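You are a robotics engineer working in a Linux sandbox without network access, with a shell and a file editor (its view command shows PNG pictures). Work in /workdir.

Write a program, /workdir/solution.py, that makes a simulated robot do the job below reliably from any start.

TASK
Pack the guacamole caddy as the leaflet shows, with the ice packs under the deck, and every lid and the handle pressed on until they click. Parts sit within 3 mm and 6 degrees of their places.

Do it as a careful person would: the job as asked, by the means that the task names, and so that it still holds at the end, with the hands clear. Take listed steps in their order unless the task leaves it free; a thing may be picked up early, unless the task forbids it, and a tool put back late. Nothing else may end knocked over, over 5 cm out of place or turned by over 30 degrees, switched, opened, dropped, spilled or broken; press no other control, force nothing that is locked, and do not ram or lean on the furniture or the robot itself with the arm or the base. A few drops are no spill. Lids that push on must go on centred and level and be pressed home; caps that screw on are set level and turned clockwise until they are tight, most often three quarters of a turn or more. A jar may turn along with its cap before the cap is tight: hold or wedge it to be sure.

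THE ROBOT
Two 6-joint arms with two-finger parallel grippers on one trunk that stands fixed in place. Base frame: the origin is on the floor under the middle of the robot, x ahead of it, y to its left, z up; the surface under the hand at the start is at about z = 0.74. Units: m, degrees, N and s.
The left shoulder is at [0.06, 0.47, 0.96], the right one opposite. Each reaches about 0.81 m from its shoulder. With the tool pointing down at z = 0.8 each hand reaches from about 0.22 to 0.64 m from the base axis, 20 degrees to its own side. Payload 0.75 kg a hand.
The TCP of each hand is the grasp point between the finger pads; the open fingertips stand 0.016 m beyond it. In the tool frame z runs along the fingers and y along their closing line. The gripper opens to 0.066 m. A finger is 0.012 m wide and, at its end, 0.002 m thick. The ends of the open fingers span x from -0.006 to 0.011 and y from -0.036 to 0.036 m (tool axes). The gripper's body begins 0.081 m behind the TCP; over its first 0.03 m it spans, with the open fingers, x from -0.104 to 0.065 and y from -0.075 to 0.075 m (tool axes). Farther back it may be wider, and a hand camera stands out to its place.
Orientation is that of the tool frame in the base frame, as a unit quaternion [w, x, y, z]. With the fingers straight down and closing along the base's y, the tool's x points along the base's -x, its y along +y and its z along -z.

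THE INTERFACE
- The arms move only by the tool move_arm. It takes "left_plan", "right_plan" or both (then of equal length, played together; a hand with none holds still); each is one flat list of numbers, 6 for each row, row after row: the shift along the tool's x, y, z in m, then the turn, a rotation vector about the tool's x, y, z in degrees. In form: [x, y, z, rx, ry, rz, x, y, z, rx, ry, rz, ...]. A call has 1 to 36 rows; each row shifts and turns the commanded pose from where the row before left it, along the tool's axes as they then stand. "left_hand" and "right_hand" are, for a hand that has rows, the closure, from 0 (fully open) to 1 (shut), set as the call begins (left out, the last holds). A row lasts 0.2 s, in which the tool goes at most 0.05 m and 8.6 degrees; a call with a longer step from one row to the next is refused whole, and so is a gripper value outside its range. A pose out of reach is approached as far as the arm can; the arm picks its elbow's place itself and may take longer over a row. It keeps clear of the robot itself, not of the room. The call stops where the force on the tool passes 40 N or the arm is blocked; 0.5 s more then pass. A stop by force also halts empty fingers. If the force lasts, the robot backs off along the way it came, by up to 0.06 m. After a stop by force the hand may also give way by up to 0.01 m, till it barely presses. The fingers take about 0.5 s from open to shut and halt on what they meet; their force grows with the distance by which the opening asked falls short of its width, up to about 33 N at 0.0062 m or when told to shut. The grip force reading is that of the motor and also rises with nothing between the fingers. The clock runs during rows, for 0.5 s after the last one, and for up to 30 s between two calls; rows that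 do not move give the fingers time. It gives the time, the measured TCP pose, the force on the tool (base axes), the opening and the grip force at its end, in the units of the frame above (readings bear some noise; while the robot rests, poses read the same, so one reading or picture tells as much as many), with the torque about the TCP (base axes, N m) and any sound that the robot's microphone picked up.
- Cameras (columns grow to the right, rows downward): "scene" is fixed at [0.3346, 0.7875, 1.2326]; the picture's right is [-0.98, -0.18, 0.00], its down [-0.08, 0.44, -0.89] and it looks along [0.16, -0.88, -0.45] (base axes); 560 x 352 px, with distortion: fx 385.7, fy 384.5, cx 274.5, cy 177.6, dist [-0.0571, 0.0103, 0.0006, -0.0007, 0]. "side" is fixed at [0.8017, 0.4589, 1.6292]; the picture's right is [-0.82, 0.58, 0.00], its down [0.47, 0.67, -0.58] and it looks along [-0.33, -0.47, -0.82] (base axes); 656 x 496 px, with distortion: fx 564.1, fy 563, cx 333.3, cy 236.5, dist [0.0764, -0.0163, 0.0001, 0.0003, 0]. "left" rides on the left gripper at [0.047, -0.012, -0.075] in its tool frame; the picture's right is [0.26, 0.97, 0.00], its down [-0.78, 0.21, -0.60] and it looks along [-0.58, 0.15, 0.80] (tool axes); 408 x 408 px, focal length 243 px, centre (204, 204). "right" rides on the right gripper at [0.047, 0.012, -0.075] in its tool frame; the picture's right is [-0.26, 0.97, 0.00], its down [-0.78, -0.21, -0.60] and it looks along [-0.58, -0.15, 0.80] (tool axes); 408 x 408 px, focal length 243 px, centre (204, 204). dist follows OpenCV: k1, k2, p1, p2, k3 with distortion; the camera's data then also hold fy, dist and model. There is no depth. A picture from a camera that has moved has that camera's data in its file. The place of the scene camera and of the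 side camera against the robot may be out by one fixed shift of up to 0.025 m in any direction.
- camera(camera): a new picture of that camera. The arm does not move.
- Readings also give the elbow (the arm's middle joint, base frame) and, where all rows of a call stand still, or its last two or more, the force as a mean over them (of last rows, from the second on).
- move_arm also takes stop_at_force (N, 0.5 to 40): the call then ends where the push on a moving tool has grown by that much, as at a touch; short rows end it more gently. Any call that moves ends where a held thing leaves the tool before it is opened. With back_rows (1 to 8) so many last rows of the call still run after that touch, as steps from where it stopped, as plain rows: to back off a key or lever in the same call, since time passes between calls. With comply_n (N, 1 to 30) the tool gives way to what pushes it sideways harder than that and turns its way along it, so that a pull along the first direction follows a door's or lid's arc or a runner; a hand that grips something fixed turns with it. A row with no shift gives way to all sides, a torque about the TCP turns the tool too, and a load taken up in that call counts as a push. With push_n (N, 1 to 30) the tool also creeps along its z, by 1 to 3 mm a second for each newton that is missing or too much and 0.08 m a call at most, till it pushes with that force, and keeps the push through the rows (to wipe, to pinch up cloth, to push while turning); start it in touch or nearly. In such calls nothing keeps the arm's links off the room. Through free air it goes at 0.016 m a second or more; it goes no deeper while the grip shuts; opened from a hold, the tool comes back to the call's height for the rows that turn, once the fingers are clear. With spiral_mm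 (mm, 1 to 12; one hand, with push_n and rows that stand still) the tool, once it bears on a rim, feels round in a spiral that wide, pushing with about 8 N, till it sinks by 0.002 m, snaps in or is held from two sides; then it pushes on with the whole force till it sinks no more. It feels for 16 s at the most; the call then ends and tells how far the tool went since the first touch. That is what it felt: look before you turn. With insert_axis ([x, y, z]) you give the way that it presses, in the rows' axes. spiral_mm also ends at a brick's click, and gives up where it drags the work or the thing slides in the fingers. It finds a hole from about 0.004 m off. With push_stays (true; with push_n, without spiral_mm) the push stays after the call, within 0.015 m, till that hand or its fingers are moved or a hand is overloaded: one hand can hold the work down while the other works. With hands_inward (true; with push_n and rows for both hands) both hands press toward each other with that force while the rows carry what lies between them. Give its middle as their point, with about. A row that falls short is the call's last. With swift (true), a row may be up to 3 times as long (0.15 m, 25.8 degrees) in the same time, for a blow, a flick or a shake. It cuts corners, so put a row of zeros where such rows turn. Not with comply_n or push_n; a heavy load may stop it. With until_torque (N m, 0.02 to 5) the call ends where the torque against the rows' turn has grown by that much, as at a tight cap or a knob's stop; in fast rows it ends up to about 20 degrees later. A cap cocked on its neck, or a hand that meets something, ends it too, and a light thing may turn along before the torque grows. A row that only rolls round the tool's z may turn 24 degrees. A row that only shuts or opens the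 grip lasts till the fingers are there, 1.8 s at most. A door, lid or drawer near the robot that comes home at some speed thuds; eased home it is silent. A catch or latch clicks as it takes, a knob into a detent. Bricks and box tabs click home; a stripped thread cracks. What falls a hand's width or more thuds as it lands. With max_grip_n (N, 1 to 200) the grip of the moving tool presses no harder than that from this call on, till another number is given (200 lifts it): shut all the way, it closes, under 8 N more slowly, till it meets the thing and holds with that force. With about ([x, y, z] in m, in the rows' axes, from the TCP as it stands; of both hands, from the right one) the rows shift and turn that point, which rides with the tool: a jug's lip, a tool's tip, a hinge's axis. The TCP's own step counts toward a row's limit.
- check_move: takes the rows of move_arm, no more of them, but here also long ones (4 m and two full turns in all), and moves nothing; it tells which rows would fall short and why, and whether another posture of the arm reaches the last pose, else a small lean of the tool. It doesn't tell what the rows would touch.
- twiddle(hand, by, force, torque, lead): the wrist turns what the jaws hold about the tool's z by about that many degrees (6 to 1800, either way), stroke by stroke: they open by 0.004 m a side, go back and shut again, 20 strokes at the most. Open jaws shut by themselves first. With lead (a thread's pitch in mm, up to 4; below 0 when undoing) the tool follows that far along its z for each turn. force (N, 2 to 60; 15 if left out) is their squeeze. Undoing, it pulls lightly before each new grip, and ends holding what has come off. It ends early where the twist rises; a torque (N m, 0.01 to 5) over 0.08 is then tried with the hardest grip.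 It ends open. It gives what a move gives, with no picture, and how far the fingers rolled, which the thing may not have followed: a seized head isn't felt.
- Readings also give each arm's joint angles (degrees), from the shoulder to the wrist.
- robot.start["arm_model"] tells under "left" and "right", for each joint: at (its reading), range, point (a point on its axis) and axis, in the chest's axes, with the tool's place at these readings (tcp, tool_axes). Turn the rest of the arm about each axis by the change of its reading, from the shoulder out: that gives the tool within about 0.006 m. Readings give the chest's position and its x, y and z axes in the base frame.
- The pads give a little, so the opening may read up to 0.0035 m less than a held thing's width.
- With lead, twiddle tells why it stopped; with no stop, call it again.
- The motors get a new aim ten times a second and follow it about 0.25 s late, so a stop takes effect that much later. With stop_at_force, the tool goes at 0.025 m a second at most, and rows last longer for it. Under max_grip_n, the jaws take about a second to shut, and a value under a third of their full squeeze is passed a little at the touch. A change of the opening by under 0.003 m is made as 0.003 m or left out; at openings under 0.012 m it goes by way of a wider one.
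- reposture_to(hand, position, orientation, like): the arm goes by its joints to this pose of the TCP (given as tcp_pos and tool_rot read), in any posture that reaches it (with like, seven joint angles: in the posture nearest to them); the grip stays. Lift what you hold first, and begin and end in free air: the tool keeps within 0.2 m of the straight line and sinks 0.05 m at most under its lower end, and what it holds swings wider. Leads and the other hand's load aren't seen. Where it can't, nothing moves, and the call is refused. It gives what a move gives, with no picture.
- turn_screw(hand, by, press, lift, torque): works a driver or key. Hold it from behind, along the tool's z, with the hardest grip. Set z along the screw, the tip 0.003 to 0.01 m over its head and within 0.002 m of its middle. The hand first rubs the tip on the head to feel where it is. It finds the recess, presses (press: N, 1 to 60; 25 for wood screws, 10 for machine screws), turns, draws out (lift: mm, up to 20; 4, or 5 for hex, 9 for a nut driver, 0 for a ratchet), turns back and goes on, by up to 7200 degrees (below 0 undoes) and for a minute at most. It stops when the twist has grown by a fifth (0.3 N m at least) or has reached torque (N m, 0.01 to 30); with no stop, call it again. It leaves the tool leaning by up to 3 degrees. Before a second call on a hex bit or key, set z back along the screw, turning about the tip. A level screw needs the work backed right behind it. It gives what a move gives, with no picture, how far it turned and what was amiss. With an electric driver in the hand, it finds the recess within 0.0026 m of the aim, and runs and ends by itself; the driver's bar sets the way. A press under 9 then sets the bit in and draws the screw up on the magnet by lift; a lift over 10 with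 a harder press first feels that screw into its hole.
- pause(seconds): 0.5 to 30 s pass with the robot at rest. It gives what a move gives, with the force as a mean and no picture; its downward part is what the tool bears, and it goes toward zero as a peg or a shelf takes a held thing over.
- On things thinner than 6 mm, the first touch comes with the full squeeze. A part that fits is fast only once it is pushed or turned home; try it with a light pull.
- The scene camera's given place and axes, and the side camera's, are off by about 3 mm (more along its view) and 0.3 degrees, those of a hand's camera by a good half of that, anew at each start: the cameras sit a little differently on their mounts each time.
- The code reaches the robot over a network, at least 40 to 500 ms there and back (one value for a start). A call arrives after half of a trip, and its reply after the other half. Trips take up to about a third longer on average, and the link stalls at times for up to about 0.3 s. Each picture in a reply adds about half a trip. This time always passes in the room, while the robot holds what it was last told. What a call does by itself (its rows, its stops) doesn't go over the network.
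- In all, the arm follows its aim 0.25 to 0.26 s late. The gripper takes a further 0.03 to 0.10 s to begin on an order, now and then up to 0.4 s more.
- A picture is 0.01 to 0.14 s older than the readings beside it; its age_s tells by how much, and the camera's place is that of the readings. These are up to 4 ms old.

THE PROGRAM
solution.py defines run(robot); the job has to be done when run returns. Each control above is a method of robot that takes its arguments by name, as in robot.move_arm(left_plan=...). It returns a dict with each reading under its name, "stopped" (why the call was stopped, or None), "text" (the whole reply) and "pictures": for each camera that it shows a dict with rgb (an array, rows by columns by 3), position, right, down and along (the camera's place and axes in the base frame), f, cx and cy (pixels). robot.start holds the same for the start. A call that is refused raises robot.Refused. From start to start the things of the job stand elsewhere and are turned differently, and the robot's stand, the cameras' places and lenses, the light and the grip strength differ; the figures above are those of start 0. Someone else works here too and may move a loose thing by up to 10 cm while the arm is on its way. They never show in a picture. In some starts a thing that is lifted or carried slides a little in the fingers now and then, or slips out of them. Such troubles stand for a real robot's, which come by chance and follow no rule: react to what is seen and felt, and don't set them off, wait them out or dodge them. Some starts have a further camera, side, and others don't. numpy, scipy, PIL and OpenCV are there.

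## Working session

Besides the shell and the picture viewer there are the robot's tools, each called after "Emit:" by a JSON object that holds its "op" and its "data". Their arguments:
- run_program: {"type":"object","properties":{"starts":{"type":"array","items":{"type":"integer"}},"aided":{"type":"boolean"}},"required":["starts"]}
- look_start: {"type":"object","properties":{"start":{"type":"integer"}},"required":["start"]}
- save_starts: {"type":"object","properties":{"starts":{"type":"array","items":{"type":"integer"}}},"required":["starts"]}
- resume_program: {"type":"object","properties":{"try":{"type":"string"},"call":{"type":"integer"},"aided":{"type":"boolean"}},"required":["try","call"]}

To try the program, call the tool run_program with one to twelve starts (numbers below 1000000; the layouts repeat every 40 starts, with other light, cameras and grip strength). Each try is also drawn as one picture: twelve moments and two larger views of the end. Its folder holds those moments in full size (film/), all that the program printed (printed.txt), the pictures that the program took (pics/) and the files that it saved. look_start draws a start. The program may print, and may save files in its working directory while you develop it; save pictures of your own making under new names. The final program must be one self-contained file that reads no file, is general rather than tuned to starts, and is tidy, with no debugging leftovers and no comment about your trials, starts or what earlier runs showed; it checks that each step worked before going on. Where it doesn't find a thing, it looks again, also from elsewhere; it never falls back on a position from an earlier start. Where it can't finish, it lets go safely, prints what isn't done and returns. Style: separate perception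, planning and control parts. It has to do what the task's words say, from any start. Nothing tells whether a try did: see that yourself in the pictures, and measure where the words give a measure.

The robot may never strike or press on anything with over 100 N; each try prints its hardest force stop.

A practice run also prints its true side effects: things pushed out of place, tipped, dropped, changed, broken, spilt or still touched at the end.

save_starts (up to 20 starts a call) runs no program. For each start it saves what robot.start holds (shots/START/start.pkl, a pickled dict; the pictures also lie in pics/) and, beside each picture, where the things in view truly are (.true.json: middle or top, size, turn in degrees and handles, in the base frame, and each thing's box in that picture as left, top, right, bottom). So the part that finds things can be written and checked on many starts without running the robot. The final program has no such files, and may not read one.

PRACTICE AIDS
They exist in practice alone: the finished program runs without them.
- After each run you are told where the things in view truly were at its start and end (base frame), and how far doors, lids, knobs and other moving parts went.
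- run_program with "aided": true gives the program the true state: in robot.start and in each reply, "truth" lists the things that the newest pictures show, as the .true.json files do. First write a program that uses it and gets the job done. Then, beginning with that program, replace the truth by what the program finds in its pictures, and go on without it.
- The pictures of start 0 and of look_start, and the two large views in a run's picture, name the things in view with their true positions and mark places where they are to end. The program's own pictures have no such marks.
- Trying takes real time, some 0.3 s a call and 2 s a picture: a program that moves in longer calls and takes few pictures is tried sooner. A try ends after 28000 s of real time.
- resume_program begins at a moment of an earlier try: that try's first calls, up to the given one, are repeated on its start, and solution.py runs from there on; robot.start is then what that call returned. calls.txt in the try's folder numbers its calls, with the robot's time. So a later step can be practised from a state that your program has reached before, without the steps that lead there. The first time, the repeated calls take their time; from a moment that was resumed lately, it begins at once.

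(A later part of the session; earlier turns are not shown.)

```bash
cd /workdir && ls -la . src tools && cat src/a_geometry.py src/b_parts.py
```

```text
.:
total 64
drwxr-xr-x 10 agent agent  4096 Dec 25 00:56 .
drwxr-xr-x 22 root  root   4096 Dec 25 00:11 ..
drwxr-xr-x  2 agent agent  4096 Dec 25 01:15 exp
drwxr-xr-x  2 agent agent  4096 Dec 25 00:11 pics
drwxr-xr-x 23 agent agent  4096 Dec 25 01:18 runs
drwxr-xr-x 42 agent agent  4096 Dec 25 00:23 shots
-rw-r--r--  1 agent agent 18913 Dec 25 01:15 solution.py
drwxr-xr-x  2 agent agent  4096 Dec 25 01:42 src
drwxr-xr-x  3 agent agent  4096 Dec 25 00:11 start0
drwxr-xr-x  2 agent agent  4096 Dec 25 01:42 tools
drwxr-xr-x  2 agent agent  4096 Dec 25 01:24 view

src:
total 84
drwxr-xr-x  2 agent agent  4096 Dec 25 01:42 .
drwxr-xr-x 10 agent agent  4096 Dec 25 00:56 ..
-rw-r--r--  1 agent agent  7659 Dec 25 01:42 a_geometry.py
-rw-r--r--  1 agent agent  4214 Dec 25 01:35 b_parts.py
-rw-r--r--  1 agent agent 15686 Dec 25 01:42 c_vision.py
-rw-r--r--  1 agent agent 12684 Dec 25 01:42 d_scene.py
-rw-r--r--  1 agent agent 13979 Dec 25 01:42 e_planning.py
-rw-r--r--  1 agent agent 11023 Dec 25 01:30 f_arm.py

tools:
total 88
drwxr-xr-x  2 agent agent 4096 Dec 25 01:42 .
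drwxr-xr-x 10 agent agent 4096 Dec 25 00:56 ..
-rw-r--r--  1 agent agent 1594 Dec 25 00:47 cal0.py
-rw-r--r--  1 agent agent 1141 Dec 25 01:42 dbg.py
-rw-r--r--  1 agent agent  313 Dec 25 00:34 dev.py
-rw-r--r--  1 agent agent 2255 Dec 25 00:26 explore_base.py
-rw-r--r--  1 agent agent 6980 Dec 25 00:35 fit0.py
-rw-r--r--  1 agent agent 5625 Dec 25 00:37 geo.py
-rw-r--r--  1 agent agent 1202 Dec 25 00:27 mont.py
-rw-r--r--  1 agent agent 1345 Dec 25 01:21 stats.py
-rw-r--r--  1 agent agent 2394 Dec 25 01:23 stats2.py
-rw-r--r--  1 agent agent 1001 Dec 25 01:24 stats3.py
-rw-r--r--  1 agent agent  436 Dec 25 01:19 sv.py
-rw-r--r--  1 agent agent  682 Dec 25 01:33 t_lens.py
-rw-r--r--  1 agent agent  622 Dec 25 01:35 t_mask.py
-rw-r--r--  1 agent agent  699 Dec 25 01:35 t_one.py
-rw-r--r--  1 agent agent 2251 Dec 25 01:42 t_plan.py
-rw-r--r--  1 agent agent 2387 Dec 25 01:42 t_survey.py
-rw-r--r--  1 agent agent 1124 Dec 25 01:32 t_zoom.py
-rw-r--r--  1 agent agent  326 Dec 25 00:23 truth.py
from collections import namedtuple
from itertools import product

import cv2
import numpy as np
from scipy.spatial import cKDTree
from scipy.spatial.transform import Rotation

MM = 0.001
X, Y, Z = np.eye(3)

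# ======================================================================
# Geometry
# ======================================================================


def spin(vector):
    return cv2.Rodrigues(np.array(vector, float))[0]


def turn(axis, degrees):
    return spin(np.asarray(axis, float) * np.radians(degrees))


def rotvec(rot):
    return Rotation.from_matrix(rot).as_rotvec()


def frame(pos=(0, 0, 0), rot=None):
    pose = np.eye(4)
    pose[:3, 3] = pos
    if rot is not None:
        pose[:3, :3] = rot
    return pose


def flat(x, y, z, yaw=0.0):
    return frame((x, y, z), turn(Z, yaw))


def inverse(pose):
    return frame(-pose[:3, :3].T @ pose[:3, 3], pose[:3, :3].T)


def carry(pose, points):
    return np.asarray(points, float) @ pose[:3, :3].T + pose[:3, 3]


def nudged(pose, step):
    """The pose shifted by step[:3] and turned about its own origin by step[3:], in outer axes."""
    return frame(pose[:3, 3] + step[:3], spin(step[3:]) @ pose[:3, :3])


def raised(pose, height):
    return frame(pose[:3, 3] + height * Z, pose[:3, :3])


def gap(pose, origin):
    """The step that nudges origin to pose."""
    return np.r_[pose[:3, 3] - origin[:3, 3], rotvec(pose[:3, :3] @ origin[:3, :3].T)]


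def distance(pose, other):
    return np.linalg.norm(pose[:3, 3] - other[:3, 3])


def transport(offset):
    """Turns a small step of a body, given at its origin, into the step at this offset from it."""
    matrix = np.eye(6)
    matrix[:3, 3:] = np.cross(np.eye(3), offset).T
    return matrix


def pointing(pos, azimuth=0.0, pitch=0.0, lean=0.0):
    """A tool pose: fingers down, tipped forward by pitch and sideways by lean, the camera facing the azimuth."""
    return frame(pos, turn(Z, azimuth) @ turn(Y, 180 - pitch) @ turn(X, lean))


def yaw_of(pose):
    return np.degrees(np.arctan2(pose[1, 0] - pose[0, 1], pose[0, 0] + pose[1, 1]))


def tilt_of(pose):
    return np.degrees(np.arccos(np.clip(pose[2, 2], -1, 1)))


def wrap(degrees, period=360.0):
    return (degrees + period / 2) % period - period / 2


def unit(vector):
    return vector / np.maximum(np.linalg.norm(vector, axis=-1, keepdims=True), 1e-12)


class Loft:
    """A body of rounded rectangles stacked along z; a ring is (z, half x, half y, corner radius) in mm.

    A hollow loft is cut out of the solid ones. Rings named in creases show as a line from both sides,
    those named in unseen are never used as edges."""

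    def __init__(self, rings, colour, at=(0, 0, 0), rot=None, hollow=False, creases=(), unseen=(), plain=False):
        self.rings = np.array([r if len(r) == 4 else (r[0], r[1], r[1], r[1]) for r in rings], float) * MM
        self.pose = frame(np.array(at) * MM, rot)
        self.colour, self.hollow, self.plain = colour, hollow, plain
        z, a, b, r = (self.rings[:, i, None] for i in range(4))
        steps = 12 if r.max() > 12 * MM else 5
        angle = np.concatenate([np.linspace(0, 90, steps + 1) + 90 * k for k in range(4)])
        sign_x = np.repeat([1, -1, -1, 1], steps + 1)
        sign_y = np.repeat([1, 1, -1, -1], steps + 1)
        cos, sin = np.cos(np.radians(angle)), np.sin(np.radians(angle))
        grid = np.stack([sign_x * (a - r) + r * cos, sign_y * (b - r) + r * sin, z + 0 * cos], -1)
        middle = np.radians((angle + np.r_[angle[1:], 360]) / 2)
        along = np.stack([-np.sin(middle), np.cos(middle), 0 * middle], -1)
        ahead = np.roll(grid, -1, 1)
        normals = unit(np.cross(along, np.diff(grid + ahead, axis=0))) * (-1 if hollow else 1)
        cap = np.broadcast_to(Z, along.shape)[None]
        normals = np.concatenate([-cap, normals, cap])
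        crease = np.isin(np.arange(len(grid)), np.array(creases, int) % len(grid))
        shown = ~np.isin(np.arange(len(grid)), np.array(unseen, int) % len(grid))
        count = len(angle)
        sides = normals[1:-1]
        rows = [(grid[shown], ahead[shown], normals[:-1][shown], normals[1:][shown], np.repeat(crease[shown], count)),
                (grid[:-1], grid[1:], np.roll(sides, 1, 1), sides, np.zeros((len(grid) - 1) * count, bool))]
        start, end, left, right = (np.concatenate([row[i].reshape(-1, 3) for row in rows]) for i in range(4))
        keep = np.linalg.norm(end - start, axis=1) > 1e-6
        outward = self.pose[:3, :3].T
        self.lines = (carry(self.pose, start[keep]), carry(self.pose, end[keep]), left[keep] @ outward,
                      right[keep] @ outward, np.concatenate([row[4] for row in rows])[keep])
        self.points = carry(self.pose, grid.reshape(-1, 3))

    def distance(self, points):
        """Roughly how far points lie outside; below zero within."""
        local = (points - self.pose[:3, 3]) @ self.pose[:3, :3]
        z = local[..., 2]
        levels = self.rings[:, 0] + np.arange(len(self.rings)) * 1e-9
        a, b, r = (np.interp(z, levels, self.rings[:, i]) for i in (1, 2, 3))
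        qx, qy = np.abs(local[..., 0]) - a + r, np.abs(local[..., 1]) - b + r
        side = np.hypot(np.maximum(qx, 0), np.maximum(qy, 0)) + np.minimum(np.maximum(qx, qy), 0) - r
        end = np.maximum(levels[0] - z, z - levels[-1])
        if self.hollow:
            return np.maximum(side, end - 1 * MM)
        return np.hypot(np.maximum(side, 0), np.maximum(end, 0)) + np.minimum(np.maximum(side, end), 0)


class Shape:
    """A part's form: lofts in the part's frame, whose origin is the middle of its foot."""

    def __init__(self, *lofts):
        self.lofts = lofts
        self.points = np.concatenate([loft.points for loft in lofts])
        self.low, self.high = self.points.min(0), self.points.max(0)
        drawn = [loft for loft in lofts if not loft.plain]
        self.lines = [np.concatenate([loft.lines[i] for loft in drawn]) for i in range(5)]
        self.colours = np.concatenate([[loft.colour] * len(loft.lines[0]) for loft in drawn])

    def distance(self, points):
        total = np.full(points.shape[:-1], np.inf)
        for loft in self.lofts:
            d = loft.distance(points)
            total = np.maximum(total, -d) if loft.hollow else np.minimum(total, d)
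        return total

    def room(self, points):
        """How far each point lies off the part; for points well clear of it, off its box."""
        room = np.linalg.norm(np.maximum(np.maximum(self.low - points, points - self.high), 0), axis=-1)
        near = room < 30 * MM
        if near.any():
            room[near] = self.distance(points[near])
        return room

    def blocks(self, eye, points):
        """Which of the points (in this part's frame) the part hides from the eye."""
        way = eye - points
        length = np.linalg.norm(way, axis=1)
        way = way / length[:, None]
        safe = np.where(np.abs(way) < 1e-9, 1e-9, way)
        t0, t1 = (self.low - points) / safe, (self.high - points) / safe
        enter = np.maximum(np.minimum(t0, t1).max(1), 1 * MM)
        leave = np.minimum(np.maximum(t0, t1).min(1), length)
        hit = np.flatnonzero(leave > enter)
        hidden = np.zeros(len(points), bool)
        if len(hit):
            counts = np.ceil((leave - enter)[hit] / (1.5 * MM)).astype(int)
            ray = np.repeat(hit, counts)
            index = np.arange(counts.sum()) - np.repeat(np.cumsum(counts) - counts, counts)
            probes = points[ray] + way[ray] * (enter[ray] + (index + 0.5) * 1.5 * MM)[:, None]
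            hidden[ray[self.distance(probes) < -0.25 * MM]] = True
        return hidden


# ======================================================================
# The kit, the leaflet's layout and the gripper
# ======================================================================

TABLE = 0.74
BOARD = TABLE + 12 * MM
WIDEST = 66 * MM
SIDES = (-1, 1)


def bevel(z, a, b, r, size, top=True):
    """Rings that round off a loft's top or bottom edge."""
    way = 1 if top else -1
    rings = [(z - way * size * (1 - np.sin(t)), *(max(v - size * (1 - np.cos(t)), 0.2) for v in (a, b, r)))
             for t in np.radians([0, 30, 60, 90])]
    return rings[::way]


def block(a, b, bottom, top, colour, at=(0, 0), r=0.1, **options):
    return Loft([(bottom, a, b, r), (top, a, b, r)], colour, (*at, 0), **{"creases": (1,), **options})


def rod(r, bottom, top, colour, at=(0, 0), **options):
    return block(r, r, bottom, top, colour, at, r, **options)


def bar(r, start, end, colour, **options):
    way = np.subtract(end, start)
    rot = turn(X, np.degrees(np.arctan2(-way[1], way[2])))
    return Loft([(0, r), (np.linalg.norm(way), r)], colour, start, rot, **options)


def cup(colour):
    return Shape(Loft([(0, 20.5), (26, 22.5), (26.01, 25), (50, 25)], colour, creases=(3,), unseen=(1,)))


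CUP_HOLES = {"red": (36, -16), "purple": (36, -88), "green": (-36, -16), "yellow": (-36, -88)}
SHAKER_HOLE, TUB_SLOT, ICE_POCKET, SOCKET = (0, 29), (0, 82), 78, 140
BEND = [(115 + 25 * np.cos(t), 110 + 25 * np.sin(t)) for t in np.radians([0, 30, 60, 90])]

SHAPES = {
    "board": Shape(block(165, 430, 0, 12, "brown", r=15)),
    "base": Shape(
        block(80, 130.5, 0, 57, "teal", r=5.5),
        block(77.5, 128.5, 4, 57, "teal", r=3, hollow=True, unseen=(0,)),
        *[rod(10.3, 25, 57, "teal", (0, s * SOCKET)) for s in SIDES],
        *[rod(5.3, 28, 57, "teal", (0, s * SOCKET), hollow=True, unseen=(0,)) for s in SIDES],
        *[block(4.75, 14.25, 4, 44, "teal", (s * 72.75, t * 114.25), plain=True) for s in SIDES for t in SIDES]),
    "deck": Shape(
        block(76, 127, 0, 8, "white", r=6),
        *[rod(23.3, 0, 8, "white", at, hollow=True) for at in CUP_HOLES.values()],
        rod(12.6, 0, 8, "white", SHAKER_HOLE, hollow=True),
        block(55, 25, 0, 8, "white", TUB_SLOT, hollow=True)),
    "ice": Shape(Loft(bevel(0, 27.5, 55, 4.5, 4, top=False) + bevel(18, 27.5, 55, 4.5, 4), "blue")),
    "tub": Shape(Loft([(0, 23.5, 53.5, 4.5), (27, 23.5, 53.5, 4.5), (27.01, 27, 57, 6), (50, 27, 57, 6)], "cream",
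                      creases=(3,), unseen=(1,))),
    "cover": Shape(Loft([(0, 30.5, 60.5, 7.5)] + bevel(10, 30.5, 60.5, 7.5, 3), "lime"),
                   Loft([(10, 6.5, 24, 2)] + bevel(24, 6.5, 24, 2, 1.5), "lime", unseen=(0,))),
    "lid": Shape(rod(28.5, 0, 9, "white"), rod(8, 9, 24, "white", unseen=(0,))),
    "shaker": Shape(rod(11.6, 0, 80, "orange", unseen=(0,)),
                    Loft([(80, 11.6)] + bevel(96, 11.6, 11.6, 11.6, 4), "steel", unseen=(0,))),
    "handle": Shape(
        bar(11, (0, -54, 135), (0, 54, 135), "teal"),
        *[bar(5, (0, s * a[0], a[1]), (0, s * b[0], b[1]), "steel", unseen=(0, 1), plain=a in BEND[:3])
          for s in SIDES for a, b in zip([(SOCKET, 0), *BEND], [*BEND, (54, 135)])]),
    **{colour: cup(colour) for colour in CUP_HOLES},
}

KIT = ["base", "deck", "ice", "ice", "tub", "cover", *CUP_HOLES, "lid", "lid", "lid", "lid", "shaker", "handle"]
# The portion by whose colour a part is found, where that is not the whole of it.
MARKS = {"tub": Shape(block(25, 55, 44, 48, "avocado", r=4)), "shaker": Shape(rod(11.6, 10, 80, "orange")),
         "handle": Shape(SHAPES["handle"].lofts[0])}
# The turn after which a part looks the same; 0 for round ones.
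PERIODS = {"deck": 360, "base": 180, "ice": 180, "tub": 180, "cover": 180, "handle": 180}

# Corners of a finger and of its carriage in the tool's frame, with y from the pad outward.
FINGER = np.array([(7.6, 0.7, 16), (7.6, 2.8, 16), (-2, 0.7, 16), (-2, 2.8, 16),
                   (25, 3, -48), (21.5, 27, -48), (-30, 9, -48), (-30, 29, -48)]) * MM
CARRIAGE = np.array([(x, y, z) for x, y in ((27, 2), (27, 31), (-30, 8), (-30, 31)) for z in (-47, -75)]) * MM


def jaw(corners, opening, side):
    return (corners + opening / 2 * Y) * [1, side, 1]
```

```bash
cd /workdir && cat src/c_vision.py
```

```text
# ======================================================================
# Perception: one picture
# ======================================================================

# Each colour in shade and in light, as logarithms of red over green, blue over green and brightness.
PALETTE = {
    "table": ((0.37, -0.69, 4.2), (0.25, -0.43, 5.0)), "brown": ((0.39, -0.57, 3.7), (0.30, -0.38, 4.45)),
    "black": ((0.20, -0.45, 2.3), (0.25, -0.45, 3.3)), "white": ((0.17, -0.35, 4.2), (0.09, -0.20, 5.3)),
    "teal": ((-0.8, -0.28, 3.2), (-0.48, -0.19, 4.5)), "blue": ((-0.25, 0.00, 4.0), (-0.40, 0.06, 5.0)),
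    "lime": ((-0.19, -1.35, 3.9), (-0.15, -0.70, 4.8)), "green": ((-0.42, -0.98, 3.1), (-0.29, -0.85, 4.0)),
    "avocado": ((0.06, -1.35, 3.7), (0.06, -0.70, 4.7)), "yellow": ((0.38, -1.9, 3.5), (0.31, -1.10, 4.6)),
    "orange": ((0.90, -1.50, 3.4), (0.75, -1.00, 4.1)), "red": ((1.20, -0.65, 3.1), (0.85, -0.40, 4.5)),
    "purple": ((0.58, 0.45, 3.5), (0.26, -0.04, 4.9)), "cream": ((0.26, -0.66, 3.9), (0.20, -0.45, 4.8))}
TABLE_HUE = np.array([0.29, -0.53, 4.8])
HUE_SCATTER = np.array([0.05, 0.1, 0.3])

Fit = namedtuple("Fit", "pose info pull count support")


def camera_pose(picture):
    u, _, v = np.linalg.svd(np.stack([picture["right"], picture["down"], picture["along"]], 1))
    return frame(picture["position"], u @ v)


def hues(image):
    return np.log(image + 6) @ np.float32([[1, 0, 1 / 3], [-1, -1, 1 / 3], [0, 1, 1 / 3]])


def colour_cast(picture):
    """The camera's tint, from the bare table in the near part of a picture."""
    near = hues(cv2.blur(picture["rgb"][:130].astype(np.float32), (3, 3))).reshape(-1, 3)
    return np.median(near[near[:, 2] > np.percentile(near[:, 2], 25)], 0) - TABLE_HUE


def classify(hue):
    """A map for each colour of the palette: how likely each pixel has it."""
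    scaled = np.float32(hue / HUE_SCATTER).reshape(-1, 3).T.copy()
    odds = []
    for shade, light in np.float32(np.array(list(PALETTE.values())) / HUE_SCATTER):
        offset, span = scaled - shade[:, None], light - shade
        offset -= span[:, None] * np.clip(span @ offset / (span @ span), 0, 1)
        odds.append(1 / np.square(np.square(4 + np.square(offset).sum(0))))
    return dict(zip(PALETTE, (np.array(odds) / sum(odds)).reshape(-1, *hue.shape[:2])))


def sample(image, pixels, border=cv2.BORDER_CONSTANT):
    if pixels.size == 0:
        return np.zeros(pixels.shape[:-1] + image.shape[2:])
    grid = np.float32(pixels).reshape(-1, pixels.shape[-2], 2)
    return cv2.remap(image, grid, None, cv2.INTER_LINEAR, borderMode=border).reshape(pixels.shape[:-1] + image.shape[2:])


def grown(mask, pixels):
    return cv2.dilate(np.uint8(mask), cv2.getStructuringElement(cv2.MORPH_ELLIPSE, (2 * pixels + 1,) * 2)) > 0


class View:
    """A picture from a hand's camera, with the means to find known shapes in it."""

    def __init__(self, arm, picture):
        self.arm, self.q, self.opening = arm, arm.q, arm.width
        self.focal, self.centre = picture["f"], np.array([picture["cx"], picture["cy"]]) - 0.5
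        self.image = cv2.GaussianBlur(picture["rgb"].astype(np.float32), (0, 0), 0.7)
        self.chance = classify(hues(cv2.GaussianBlur(self.image, (0, 0), 0.7)) - arm.cast)
        self.pose = self.free = None
        self.refresh()

    def refresh(self):
        self.pose = self.arm.locate(self.q)[0] @ self.arm.lens
        self.free = np.float32(~grown(self.fingers(self.arm.lens, FINGER, CARRIAGE), 5))
        self.free[:2] = self.free[-2:] = self.free[:, :2] = self.free[:, -2:] = 0

    def project(self, points, camera=None):
        local = carry(inverse(self.pose if camera is None else camera), points)
        return local[..., :2] / np.maximum(local[..., 2:], 3 * MM) * self.focal + self.centre

    def ground(self, pixel, height):
        ray = self.pose[:3, :3] @ np.r_[(pixel - self.centre) / self.focal, 1]
        return self.pose[:3, 3] + ray * (height - self.pose[2, 3]) / min(ray[2], -1e-3)

    def stencil(self, bodies, camera=None):
        """The pixels within the hull of any of these sets of points."""
        mask = np.zeros(self.image.shape[:2], np.uint8)
        for points in bodies:
            corners = np.int32(np.round(np.clip(self.project(points, camera), -4000, 4000) * 8))
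            cv2.fillConvexPoly(mask, cv2.convexHull(corners), 1, shift=3)
        return mask > 0

    def fingers(self, lens, *bodies):
        return self.stencil([jaw(body, self.opening, side) for body in bodies for side in SIDES], lens)

    def silhouette(self, shape, pose):
        return self.stencil([carry(pose, loft.points) for loft in shape.lofts if not loft.hollow])

    def match(self, mark, pose, reach, swing, hidden):
        """Slides a shape by up to reach and turns it by up to swing degrees, to where its colour lies.

        Gives the pose, the share of it that is in sight, and by how much the colour stands out there."""
        known = self.free * ~hidden
        evidence = (2 * self.chance[mark.lofts[0].colour] - 1) * known
        size = (mark.high - mark.low).max()
        while True:
            middle = carry(pose, (mark.low + mark.high) / 2)
            ticks = np.linspace(-0.9, 0.9, 36) * size
            eye = self.pose[:3, 3]
            across = unit(np.cross(Z, middle - eye))
            plane = middle + ticks[:, None, None] * across + ticks[:, None] * np.cross(across, Z)
            below = plane + unit(plane - eye) * size
            inside = mark.blocks(carry(inverse(pose), eye), carry(inverse(pose), below.reshape(-1, 3))).reshape(36, 36)
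            ring = grown(inside, 2) & ~inside
            if inside.sum() < 4:
                return pose, 0, 0
            points = np.r_[plane[inside], plane[ring]]
            weights = np.r_[np.full(inside.sum(), 1 / inside.sum()), np.full(ring.sum(), -0.5 / ring.sum())]
            shifts = np.linspace(-reach, reach, 9)
            shifts = (shifts[:, None, None] * X + shifts[:, None] * Y).reshape(-1, 1, 3)
            yaws = np.linspace(-swing, swing, 1 + 2 * int(np.ceil(max(swing / 15, min(swing, 3)))))
            trials = np.array([(points - pose[:3, 3]) @ turn(Z, yaw).T + pose[:3, 3] + shifts for yaw in yaws])
            pixels = self.project(trials)
            scores = sample(evidence, pixels) @ weights - 0.02 * np.linalg.norm(shifts[:, 0], axis=1) / size
            best = np.unravel_index(scores.argmax(), scores.shape)
            pose = nudged(pose, np.r_[shifts[best[1], 0], np.radians(yaws[best[0]]) * Z])
            reach, swing = reach / 3, min(swing / 2, 12)
            if reach < 1.5 * MM:
                break
        seen, found = (sample(image, pixels[best]) for image in (known, evidence))
        inner, outer = (found[pick].sum() / max(seen[pick].sum(), 1) for pick in (weights > 0, weights < 0))
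        return pose, seen[weights > 0].mean(), min(inner, -outer)

    def outline(self, shape, pose, blockers):
        """Points about four pixels apart on the edges that should show: place, pixel, outward normal, colour."""
        start, end, left, right, crease = shape.lines
        eye = carry(inverse(pose), self.pose[:3, 3])
        front_left, front_right = (((eye - start) * normal).sum(1) > 0 for normal in (left, right))
        rim = front_left != front_right
        lines = np.flatnonzero(rim | crease & front_left & front_right)
        lengths = np.linalg.norm(unit(start[lines] - eye) - unit(end[lines] - eye), axis=1) * self.focal * 1.15
        total = np.cumsum(lengths)
        marks = np.arange(2, total[-1], 4)
        on = np.searchsorted(total, marks)
        lines, back = lines[on], (total[on] - marks) / lengths[on]
        points = carry(pose, end[lines] + (start - end)[lines] * back[:, None])
        pixels = self.project(points)
        shown = sample(self.free, pixels) > 0.99
        for other, place in [(shape, pose), *blockers]:
            into = inverse(place)
            shown[shown] = ~other.blocks(carry(into, self.pose[:3, 3]), carry(into, points[shown]))
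        points, pixels, lines = points[shown], pixels[shown], lines[shown]
        along, outward = (self.project(points + 1e-4 * unit(way[lines]) @ pose[:3, :3].T) - pixels
                          for way in (end - start, left + right))
        normals = unit(along[:, ::-1] * [1, -1])
        normals *= np.where((normals * outward).sum(1) < 0, -1, 1)[:, None]
        return points, pixels, normals, np.where(rim[lines], shape.colours[lines], "")

    def edges(self, pixels, normals, colours, reach):
        """The four best edges across each point of an outline: their offsets and scores."""
        steps = np.arange(-reach - 2.5, reach + 2.6, 0.5)
        line = pixels[:, None] + normals[:, None] * steps[:, None]
        aside = normals[:, None, ::-1] * [1.2, -1.2]
        profile = sum(sample(self.image, line + k * aside, cv2.BORDER_REPLICATE) for k in (-1, 0, 1)) / 3
        slope, level = (profile[:, 6:-2] - profile[:, 2:-6]) / 2, (profile[:, 6:-2] + profile[:, 2:-6]) / 2
        shading = (slope * unit(level)).sum(-1)
        strength = np.hypot(shading, 2.5 * np.linalg.norm(slope - shading[..., None] * unit(level), axis=-1))
        before, peak, after = strength[:, :-2], strength[:, 1:-1], strength[:, 2:]
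        offsets = steps[5:-5] + np.clip(0.25 * (before - after) / np.minimum(before - 2 * peak + after, -1e-6), -.5, .5)
        contrast = peak / (np.linalg.norm(level[:, 1:-1], axis=-1) + 30)
        scores = contrast ** 2 / (contrast ** 2 + 0.03 ** 2) * ((peak >= before) & (peak > after))
        scores *= sample(self.free, line[:, 5:-5])
        for colour in set(colours) & set(PALETTE):
            chance = sample(self.chance[colour], line[colours == colour])
            inner, outer = chance[:, 1:-9], chance[:, 9:-1]
            scores[colours == colour] *= (0.2 + 0.8 * inner) * (1 - 0.6 * outer)
        best = np.argsort(-scores, 1)[:, :4]
        return np.take_along_axis(offsets, best, 1), np.take_along_axis(scores, best, 1)

    def leverage(self, points, pixels, normals, origin):
        """By how many pixels points of an outline move along their normals for a step of their part."""
        depth = (points - self.pose[:3, 3]) @ self.pose[:3, 2]
        local = np.c_[normals * self.focal, -((pixels - self.centre) * normals).sum(1)] / depth[:, None]
        pull = local @ self.pose[:3, :3].T
        return np.c_[pull, np.cross(points - origin, pull)]

    def fit(self, shape, expected, cov, start, blockers, least=3):
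        """Draws a shape from start onto the picture's edges, held back by its expected pose. None if out of sight."""
        step, reach = gap(start, expected), None
        for _ in range(8):
            pose, first, swell = nudged(expected, step), step, 0
            points, pixels, normals, colours = self.outline(shape, pose, blockers)
            if len(points) < 12:
                return None
            lever, rim = self.leverage(points, pixels, normals, pose[:3, 3]), np.float32(colours != "")
            reach = reach or round(float(np.clip(3 * np.sqrt(((lever @ cov) * lever).sum(1).mean()), least, 12)))
            offsets, scores = self.edges(pixels, normals, colours, reach)
            # From afar only clear edges between the right colours count.
            scores, clutter = (scores * (0.2 + 0.8 * rim[:, None]), 0.3) if reach > 3 else (scores, 0.05)
            for width in np.geomspace(reach / 2, max(reach / 6, 0.7), 6):
                miss = offsets - (lever @ (step - first))[:, None]
                shares = scores * np.exp(-0.5 * ((miss - swell * rim[:, None]) / width) ** 2)
                shares /= shares.sum(1, keepdims=True) + clutter
                trust = min(1 / 5, 40 / len(points)) / min(width, 1) ** 2
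                rows = np.c_[lever, rim] * trust ** 0.5
                info, pull = (rows.T * shares.sum(1)) @ rows, rows.T @ (shares * miss).sum(1) * trust ** 0.5
                # Blur lets a whole outline look a little wider or narrower: that is solved for and set aside.
                link, firmness, widening = info[:6, 6], info[6, 6] + 1 / 0.4 ** 2, pull[6]
                info, pull = info[:6, :6] - np.outer(link, link) / firmness, pull[:6] - link * widening / firmness
                change = cov @ np.linalg.solve(np.eye(6) + info @ cov, pull + info @ step) - step
                step, swell, pull = step + change, (widening - link @ change) / firmness, pull - info @ change
            if np.abs(lever @ (step - first)).max() < 0.4 * reach:
                if reach == 3:
                    break
                reach = max(reach // 2, 3)
        support, surprise = shares.sum(1).mean(), step @ np.linalg.solve(cov, step)
        return Fit(nudged(expected, step), info, pull, len(points), support - max(surprise - 15, 0) / 100)


def fit_lens(views):
    """Where the camera really sits on its hand: shifts it till the open fingertips lie on what stays dark."""
    view, lens = views[0], views[0].arm.mount
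    bright = np.sqrt(np.minimum(np.max([v.image.mean(-1) for v in views], 0), 110 * np.exp(view.arm.cast[2])))
    points, normals = [], []
    for side in SIDES:
        corners = jaw(FINGER, view.opening, side)
        pixels = view.project(corners, lens)
        hull = cv2.convexHull(np.float32(pixels), returnPoints=False)[:, 0]
        for a, b in zip(hull, np.roll(hull, -1)):
            tip, other = min(a, b), max(a, b)
            if tip < 4:
                shares = np.linspace(0.1, 0.9, 6) if other < 4 else np.linspace(0.02, 0.4, 14)
                points.extend(corners[tip] + (corners[other] - corners[tip]) * shares[:, None])
                normals.extend([unit(pixels[b] - pixels[a])[::-1] * [1, -1]] * len(shares))

    def contrast(trial, width):
        across = view.project(points, trial)[:, None] + np.array(normals)[:, None] * np.linspace(-1, 1, 8)[:, None] * width
        return sample(bright, across).sum(0) @ np.repeat([-1, 1], 4)

    for size, width in ((2, 10), (2, 8), (1, 5), (1, 4), (0.5, 3), (0.25, 3), (0.25, 3)):
        trials = [frame(np.multiply(shift, size * MM)) @ lens for shift in product((-1, 0, 1), repeat=3)]
        lens = max(trials, key=lambda trial: contrast(trial, width))
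    return lens


class Ground:
    """The table from above, pieced together from pictures: where the board lies, and where it is bare."""

    CELL, CORNER = 4 * MM, np.array([0.1, -1.0, TABLE])

    def __init__(self, views):
        grid = self.CORNER + self.CELL * np.moveaxis(np.mgrid[:260, :500, :1], 0, -1)[:, :, 0]
        seen, brown, table, cream = sum(
            np.array([sample(view.free * chance, view.project(grid))
                      for chance in (1, view.chance["brown"], view.chance["table"], view.chance["cream"])])
            for view in views)
        self.bare = cv2.blur(np.float32((brown + table + cream) / (seen + 0.1)), (5, 5))
        votes, results = np.float32((brown - table) / (seen + 0.5)), []
        for yaw in np.arange(-8, 8.1, 0.5):
            local = (grid[:131, :251] - grid[65, 125]) @ turn(Z, yaw)
            inside = np.float32((np.abs(local) < SHAPES["board"].high).all(-1))
            _, score, _, (column, row) = cv2.minMaxLoc(cv2.matchTemplate(votes, inside, cv2.TM_CCORR))
            results.append((score, *grid[row + 65, column + 125], yaw))
        self.board = flat(*max(results)[1:])

    def beyond(self, points):
        """How far points lie outside the board's edges, along its two axes."""
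        return np.abs(carry(inverse(self.board), points)[..., :2]) - SHAPES["board"].high[:2]

    def is_bare(self, points):
        return sample(self.bare, (points - self.CORNER)[:, 1::-1] / self.CELL).min() > 0.5
```

```bash
cd /workdir && cat src/d_scene.py
```

```text
# ======================================================================
# Perception: what is known of the whole scene
# ======================================================================


def spread(shift, lift, tilt, yaw):
    """Standard deviations of a step, from millimetres and degrees."""
    return np.r_[shift * MM, shift * MM, lift * MM, np.radians([tilt, tilt, yaw])]


class Part:
    """A part of the kit. Its pose is kept against its parent: the room (None), a hand or the caddy's base."""

    def __init__(self, kind):
        self.kind, self.shape, self.period = kind, SHAPES[kind], PERIODS.get(kind, 0)
        self.mark = MARKS.get(kind, self.shape)
        self.colour = self.mark.lofts[0].colour
        self.parent = self.local = self.seen_in = None

    @property
    def found(self):
        return self.local is not None

    def world(self):
        return self.local if self.parent is None else self.parent.world() @ self.local


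class Scene:
    """One Kalman filter over the errors of both arms' readings and the poses of all parts."""

    def __init__(self, arms):
        self.arms, self.parts, self.ground = arms, [Part(kind) for kind in KIT], None
        ends = np.cumsum([0] + [len(Arm.SPREAD)] * len(arms) + [6] * len(self.parts))
        self.slots = {body: np.arange(a, b) for body, a, b in zip(arms + self.parts, ends, ends[1:])}
        self.cov = np.diag(np.r_[np.tile(Arm.SPREAD, len(arms)), np.zeros(6 * len(self.parts))] ** 2)
        self.postures = {arm: arm.q for arm in arms}

    def of_kind(self, kind):
        return [part for part in self.parts if part.kind == kind]

    def bodies(self, *without):
        return [(part.shape, part.world()) for part in self.parts if part.found and part not in without]

    def locate(self, body, q=None):
        """The pose of a hand, a part or the room, and how it moves with each entry of the state."""
        motion = np.zeros((6, len(self.cov)))
        if body is None:
            return np.eye(4), motion
        if body in self.arms:
            pose, motion[:, self.slots[body]] = body.locate(body.q if q is None else q)
            return pose, motion
        above, motion = self.locate(body.parent)
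        pose = above @ body.local
        motion = transport(pose[:3, 3] - above[:3, 3]) @ motion
        motion[:, self.slots[body]] += np.kron(np.eye(2), above[:3, :3])
        return pose, motion

    def relate(self, part, body, q=None):
        """The poses of a part and of a body, and how the part moves against the body."""
        (pose, motion), (other, others) = self.locate(part), self.locate(body, q)
        return pose, other, motion - transport(pose[:3, 3] - other[:3, 3]) @ others

    def correct(self, part, body, local, info, pull=0, q=None):
        """Takes in a measurement of a part's pose against a body; info is its inverse covariance."""
        total = np.zeros(len(self.cov))
        for _ in range(2):
            pose, other, motion = self.relate(part, body, q)
            gain = self.cov @ motion.T @ np.linalg.inv(np.eye(6) + info @ motion @ self.cov @ motion.T)
            step = gain @ (pull + info @ (gap(other @ local, pose) + motion @ total)) - total
            total += step
            for arm in self.arms:
                arm.error += step[self.slots[arm]]
            for each in self.parts:
                if each.found:
                    each.local = nudged(each.local, step[self.slots[each]])
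        self.cov -= gain @ info @ motion @ self.cov
        self.cov = (self.cov + self.cov.T) / 2

    def shake(self, body, deviations):
        """Allows that a part has moved against its parent, or a hand against its readings (base axes)."""
        axes = np.eye(3) if body in self.arms else self.locate(body.parent)[0][:3, :3].T
        noise, slots = np.kron(np.eye(2), axes) * deviations, self.slots[body][-6:]
        self.cov[np.ix_(slots, slots)] += noise @ noise.T

    def age(self, arm, q):
        """Lets what was learnt at the last posture fade with the way that the arm has come."""
        keep = np.exp(-np.abs(q - self.postures[arm]).max() / 40 - 0.02)
        slots, self.postures[arm] = self.slots[arm][-6:], q
        arm.error[-6:] *= keep
        self.cov[slots] *= keep
        self.cov[:, slots] *= keep
        self.shake(arm, Arm.SPREAD[-6:] * np.sqrt(1 - keep ** 2))

    def attach(self, part, parent):
        for arm in self.arms:
            self.age(arm, arm.q)
        pose, above, motion = self.relate(part, parent)
        change = np.eye(len(self.cov))
        change[self.slots[part]] = np.kron(np.eye(2), above[:3, :3].T) @ motion
        self.cov = change @ self.cov @ change.T
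        part.parent, part.local = parent, inverse(above) @ pose

    def assume(self, part, pose, deviations):
        """Starts anew on a part: it stands in the room at this pose, or nowhere known."""
        part.parent, part.local = None, pose
        self.cov[self.slots[part]] = self.cov[:, self.slots[part]] = 0
        self.shake(part, deviations)

    def resting(self, part, x, y, yaw):
        """How a part lies at this place, on the board, on the table or across the edge, and how sure that is."""
        pose, level, unsure = flat(x, y, BOARD, yaw), spread(15, 0.3, 0.2, 15), spread(15, 5, 9, 15)
        if part.kind == "deck":
            return flat(x, y, BOARD + 4 * MM, yaw), spread(15, 8, 1, 15)
        if self.ground is None or part.kind in ("base", "handle"):
            return pose, level
        beyond = self.ground.beyond(pose[:3, 3])
        outward, over = self.ground.board[:3, beyond.argmax()], beyond.max()
        outward = outward * np.sign(outward @ (pose - self.ground.board)[:3, 3])
        radius = (part.shape.points[part.shape.points[:, 2] < MM] @ pose[:3, :3].T @ outward).max()
        if over < 0:
            return pose, level if over < -10 * MM else unsure
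        if over > radius:
            return flat(x, y, TABLE, yaw), level if over > radius + 10 * MM else unsure
        slope = np.arcsin(min((BOARD - TABLE) / (over + radius), 0.5))
        return nudged(pose, np.r_[-over * np.tan(slope) * Z, np.cross(Z, outward) * slope]), unsure

    def hidden(self, view, part, pose):
        """The pixels that tell nothing of a part there, as others stand before it or have its colour."""
        mask = np.zeros(view.free.shape, bool)
        for other in self.parts:
            if other.found and other is not part:
                nearer = distance(other.world(), view.pose) < distance(pose, view.pose)
                if nearer or other.parent is part or other.colour == part.colour:
                    mask |= view.silhouette(other.shape, other.world())
        return mask

    def measure(self, view, part, start=None):
        """The best fit of a part to a picture, near where it is expected; None if the picture can't tell."""
        pose, hand, motion = self.relate(part, view.arm, view.q)
        view.pose, cov = hand @ view.arm.lens, motion @ self.cov @ motion.T + 1e-12 * np.eye(6)
        if sample(view.free, view.project(carry(pose, part.shape.points))).mean() < 0.08:
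            return None
        doubt = np.sqrt(cov[0, 0] + cov[1, 1])
        if start is None and doubt * view.focal > 4 * distance(pose, view.pose) and part.parent is None:
            swing = 2.5 * np.degrees(np.sqrt(cov[5, 5])) * (part.period > 0)
            start, share, _ = view.match(part.mark, pose, 2.5 * doubt, swing, self.hidden(view, part, pose))
            if share < 0.4:
                return None
        start, others = pose if start is None else start, self.bodies(part)
        fit = view.fit(part.shape, pose, cov, start, others)
        if fit and fit.support < 0.8:
            again = view.fit(part.shape, pose, cov, fit.pose, others, least=8)
            fit = again if again and again.support > fit.support else fit
        return fit

    def accept(self, view, part, fit):
        self.correct(part, view.arm, view.arm.lens @ inverse(view.pose) @ fit.pose, fit.info, fit.pull, view.q)
        view.pose, part.seen_in = view.arm.locate(view.q)[0] @ view.arm.lens, view

    def track(self, view, part):
        """Learns from a known part in a picture. False if it should show there and doesn't."""
        fit = self.measure(view, part)
        if fit and fit.support > 0.68:
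            self.accept(view, part, fit)
        return not (fit and fit.support < 0.55 and fit.count > 30)

    def candidates(self, view, part):
        """Poses at which a part might lie, from patches of its colour that no other part accounts for."""
        middle, patches = (part.mark.low + part.mark.high) / 2, view.chance[part.colour] * view.free > 0.5
        for other in self.parts:
            if other.found and other is not part and other.colour == part.colour:
                patches &= ~grown(view.silhouette(other.shape, other.world()), 3)
        _, _, stats, centres = cv2.connectedComponentsWithStats(np.uint8(grown(~grown(~patches, 1), 2)))
        width, length = np.sort(part.mark.high - part.mark.low)[1:]
        for index in np.argsort(-stats[1:, 4])[:6] + 1:
            place = view.ground(centres[index], BOARD + middle[2])
            area = width * length * (view.focal / np.linalg.norm(place - view.pose[:3, 3])) ** 2
            if stats[index, 4] < 0.15 * area or not self.within(place):
                continue
            pose = self.resting(part, *place[:2], 0)[0]
            hidden = self.hidden(view, part, pose)
            rough = view.match(part.mark, flat(*pose[:3, 3]), 0.4 * length, min(part.period / 2, 90), hidden)[0]
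            for yaw in range(0, max(part.period, 1), 180):
                pose = self.resting(part, *rough[:2, 3], yaw_of(rough) + yaw)[0]
                pose, share, contrast = view.match(part.mark, pose, 0.15 * length, 10 * (part.period > 0), hidden)
                if share > 0.6 and contrast > 0.2 and self.within(pose[:3, 3]):
                    yield pose

    def within(self, place):
        """Whether a place lies on the work area: the board, and the table before and beside it."""
        if self.ground is None:
            return 0.15 < place[0] < 0.85 and abs(place[1]) < 0.8
        ahead, aside = self.ground.beyond(place)
        return place[0] > 0.15 and (ahead < 0 or place[0] < self.ground.board[0, 3]) and aside < 0.15

    def search(self, view, part):
        """Looks for a part all over a picture. What was known of it stays if it is not found."""
        before, results = (part.parent, part.local, self.cov), []
        for pose in list(self.candidates(view, part)):
            self.cov = before[2].copy()
            self.assume(part, *self.resting(part, *pose[:2, 3], yaw_of(pose)))
            fit = self.measure(view, part, pose)
            if fit and fit.support > 0.72 and not self.crowds(part, fit.pose):
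                results.append((fit, part.local, self.cov))
        part.parent, part.local, self.cov = before
        if results:
            fit, part.local, self.cov = max(results, key=lambda result: result[0].support)
            part.parent = None
            self.accept(view, part, fit)
        return bool(results)

    def crowds(self, part, pose):
        """Whether a part at this pose would share its room with one of its own colour."""
        return any(other.shape.distance(carry(inverse(other.world()) @ pose, part.shape.points)).min() < -3 * MM
                   for other in self.parts if other.found and other is not part and other.colour == part.colour)

    def study(self, view, parts):
        """Updates the scene from a picture: fits the parts that are known, and seeks the rest."""
        for arm in self.arms:
            self.age(arm, view.q if arm is view.arm else arm.q)
        view.refresh()
        amiss = [part for part in parts if part.found and not self.track(view, part)]
        for part in [part for part in parts if not part.found or part in amiss]:
            if not part.found or part.parent is None and not self.track(view, part):
                self.search(view, part)

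    def look(self, arm):
        view = View(arm, arm.picture())
        self.study(view, self.parts)
        return view

    def open_with(self, views):
        """Works through the first pictures: the cameras' seats, the big parts, the board, and then all parts."""
        for arm in self.arms:
            arm.lens = fit_lens([view for view in views if view.arm is arm])
        for view in views:
            self.study(view, self.parts[:2])
        for view in views:
            view.refresh()
        self.ground = Ground(views)
        self.cov *= 4
        for view in views:
            self.study(view, self.parts)
```

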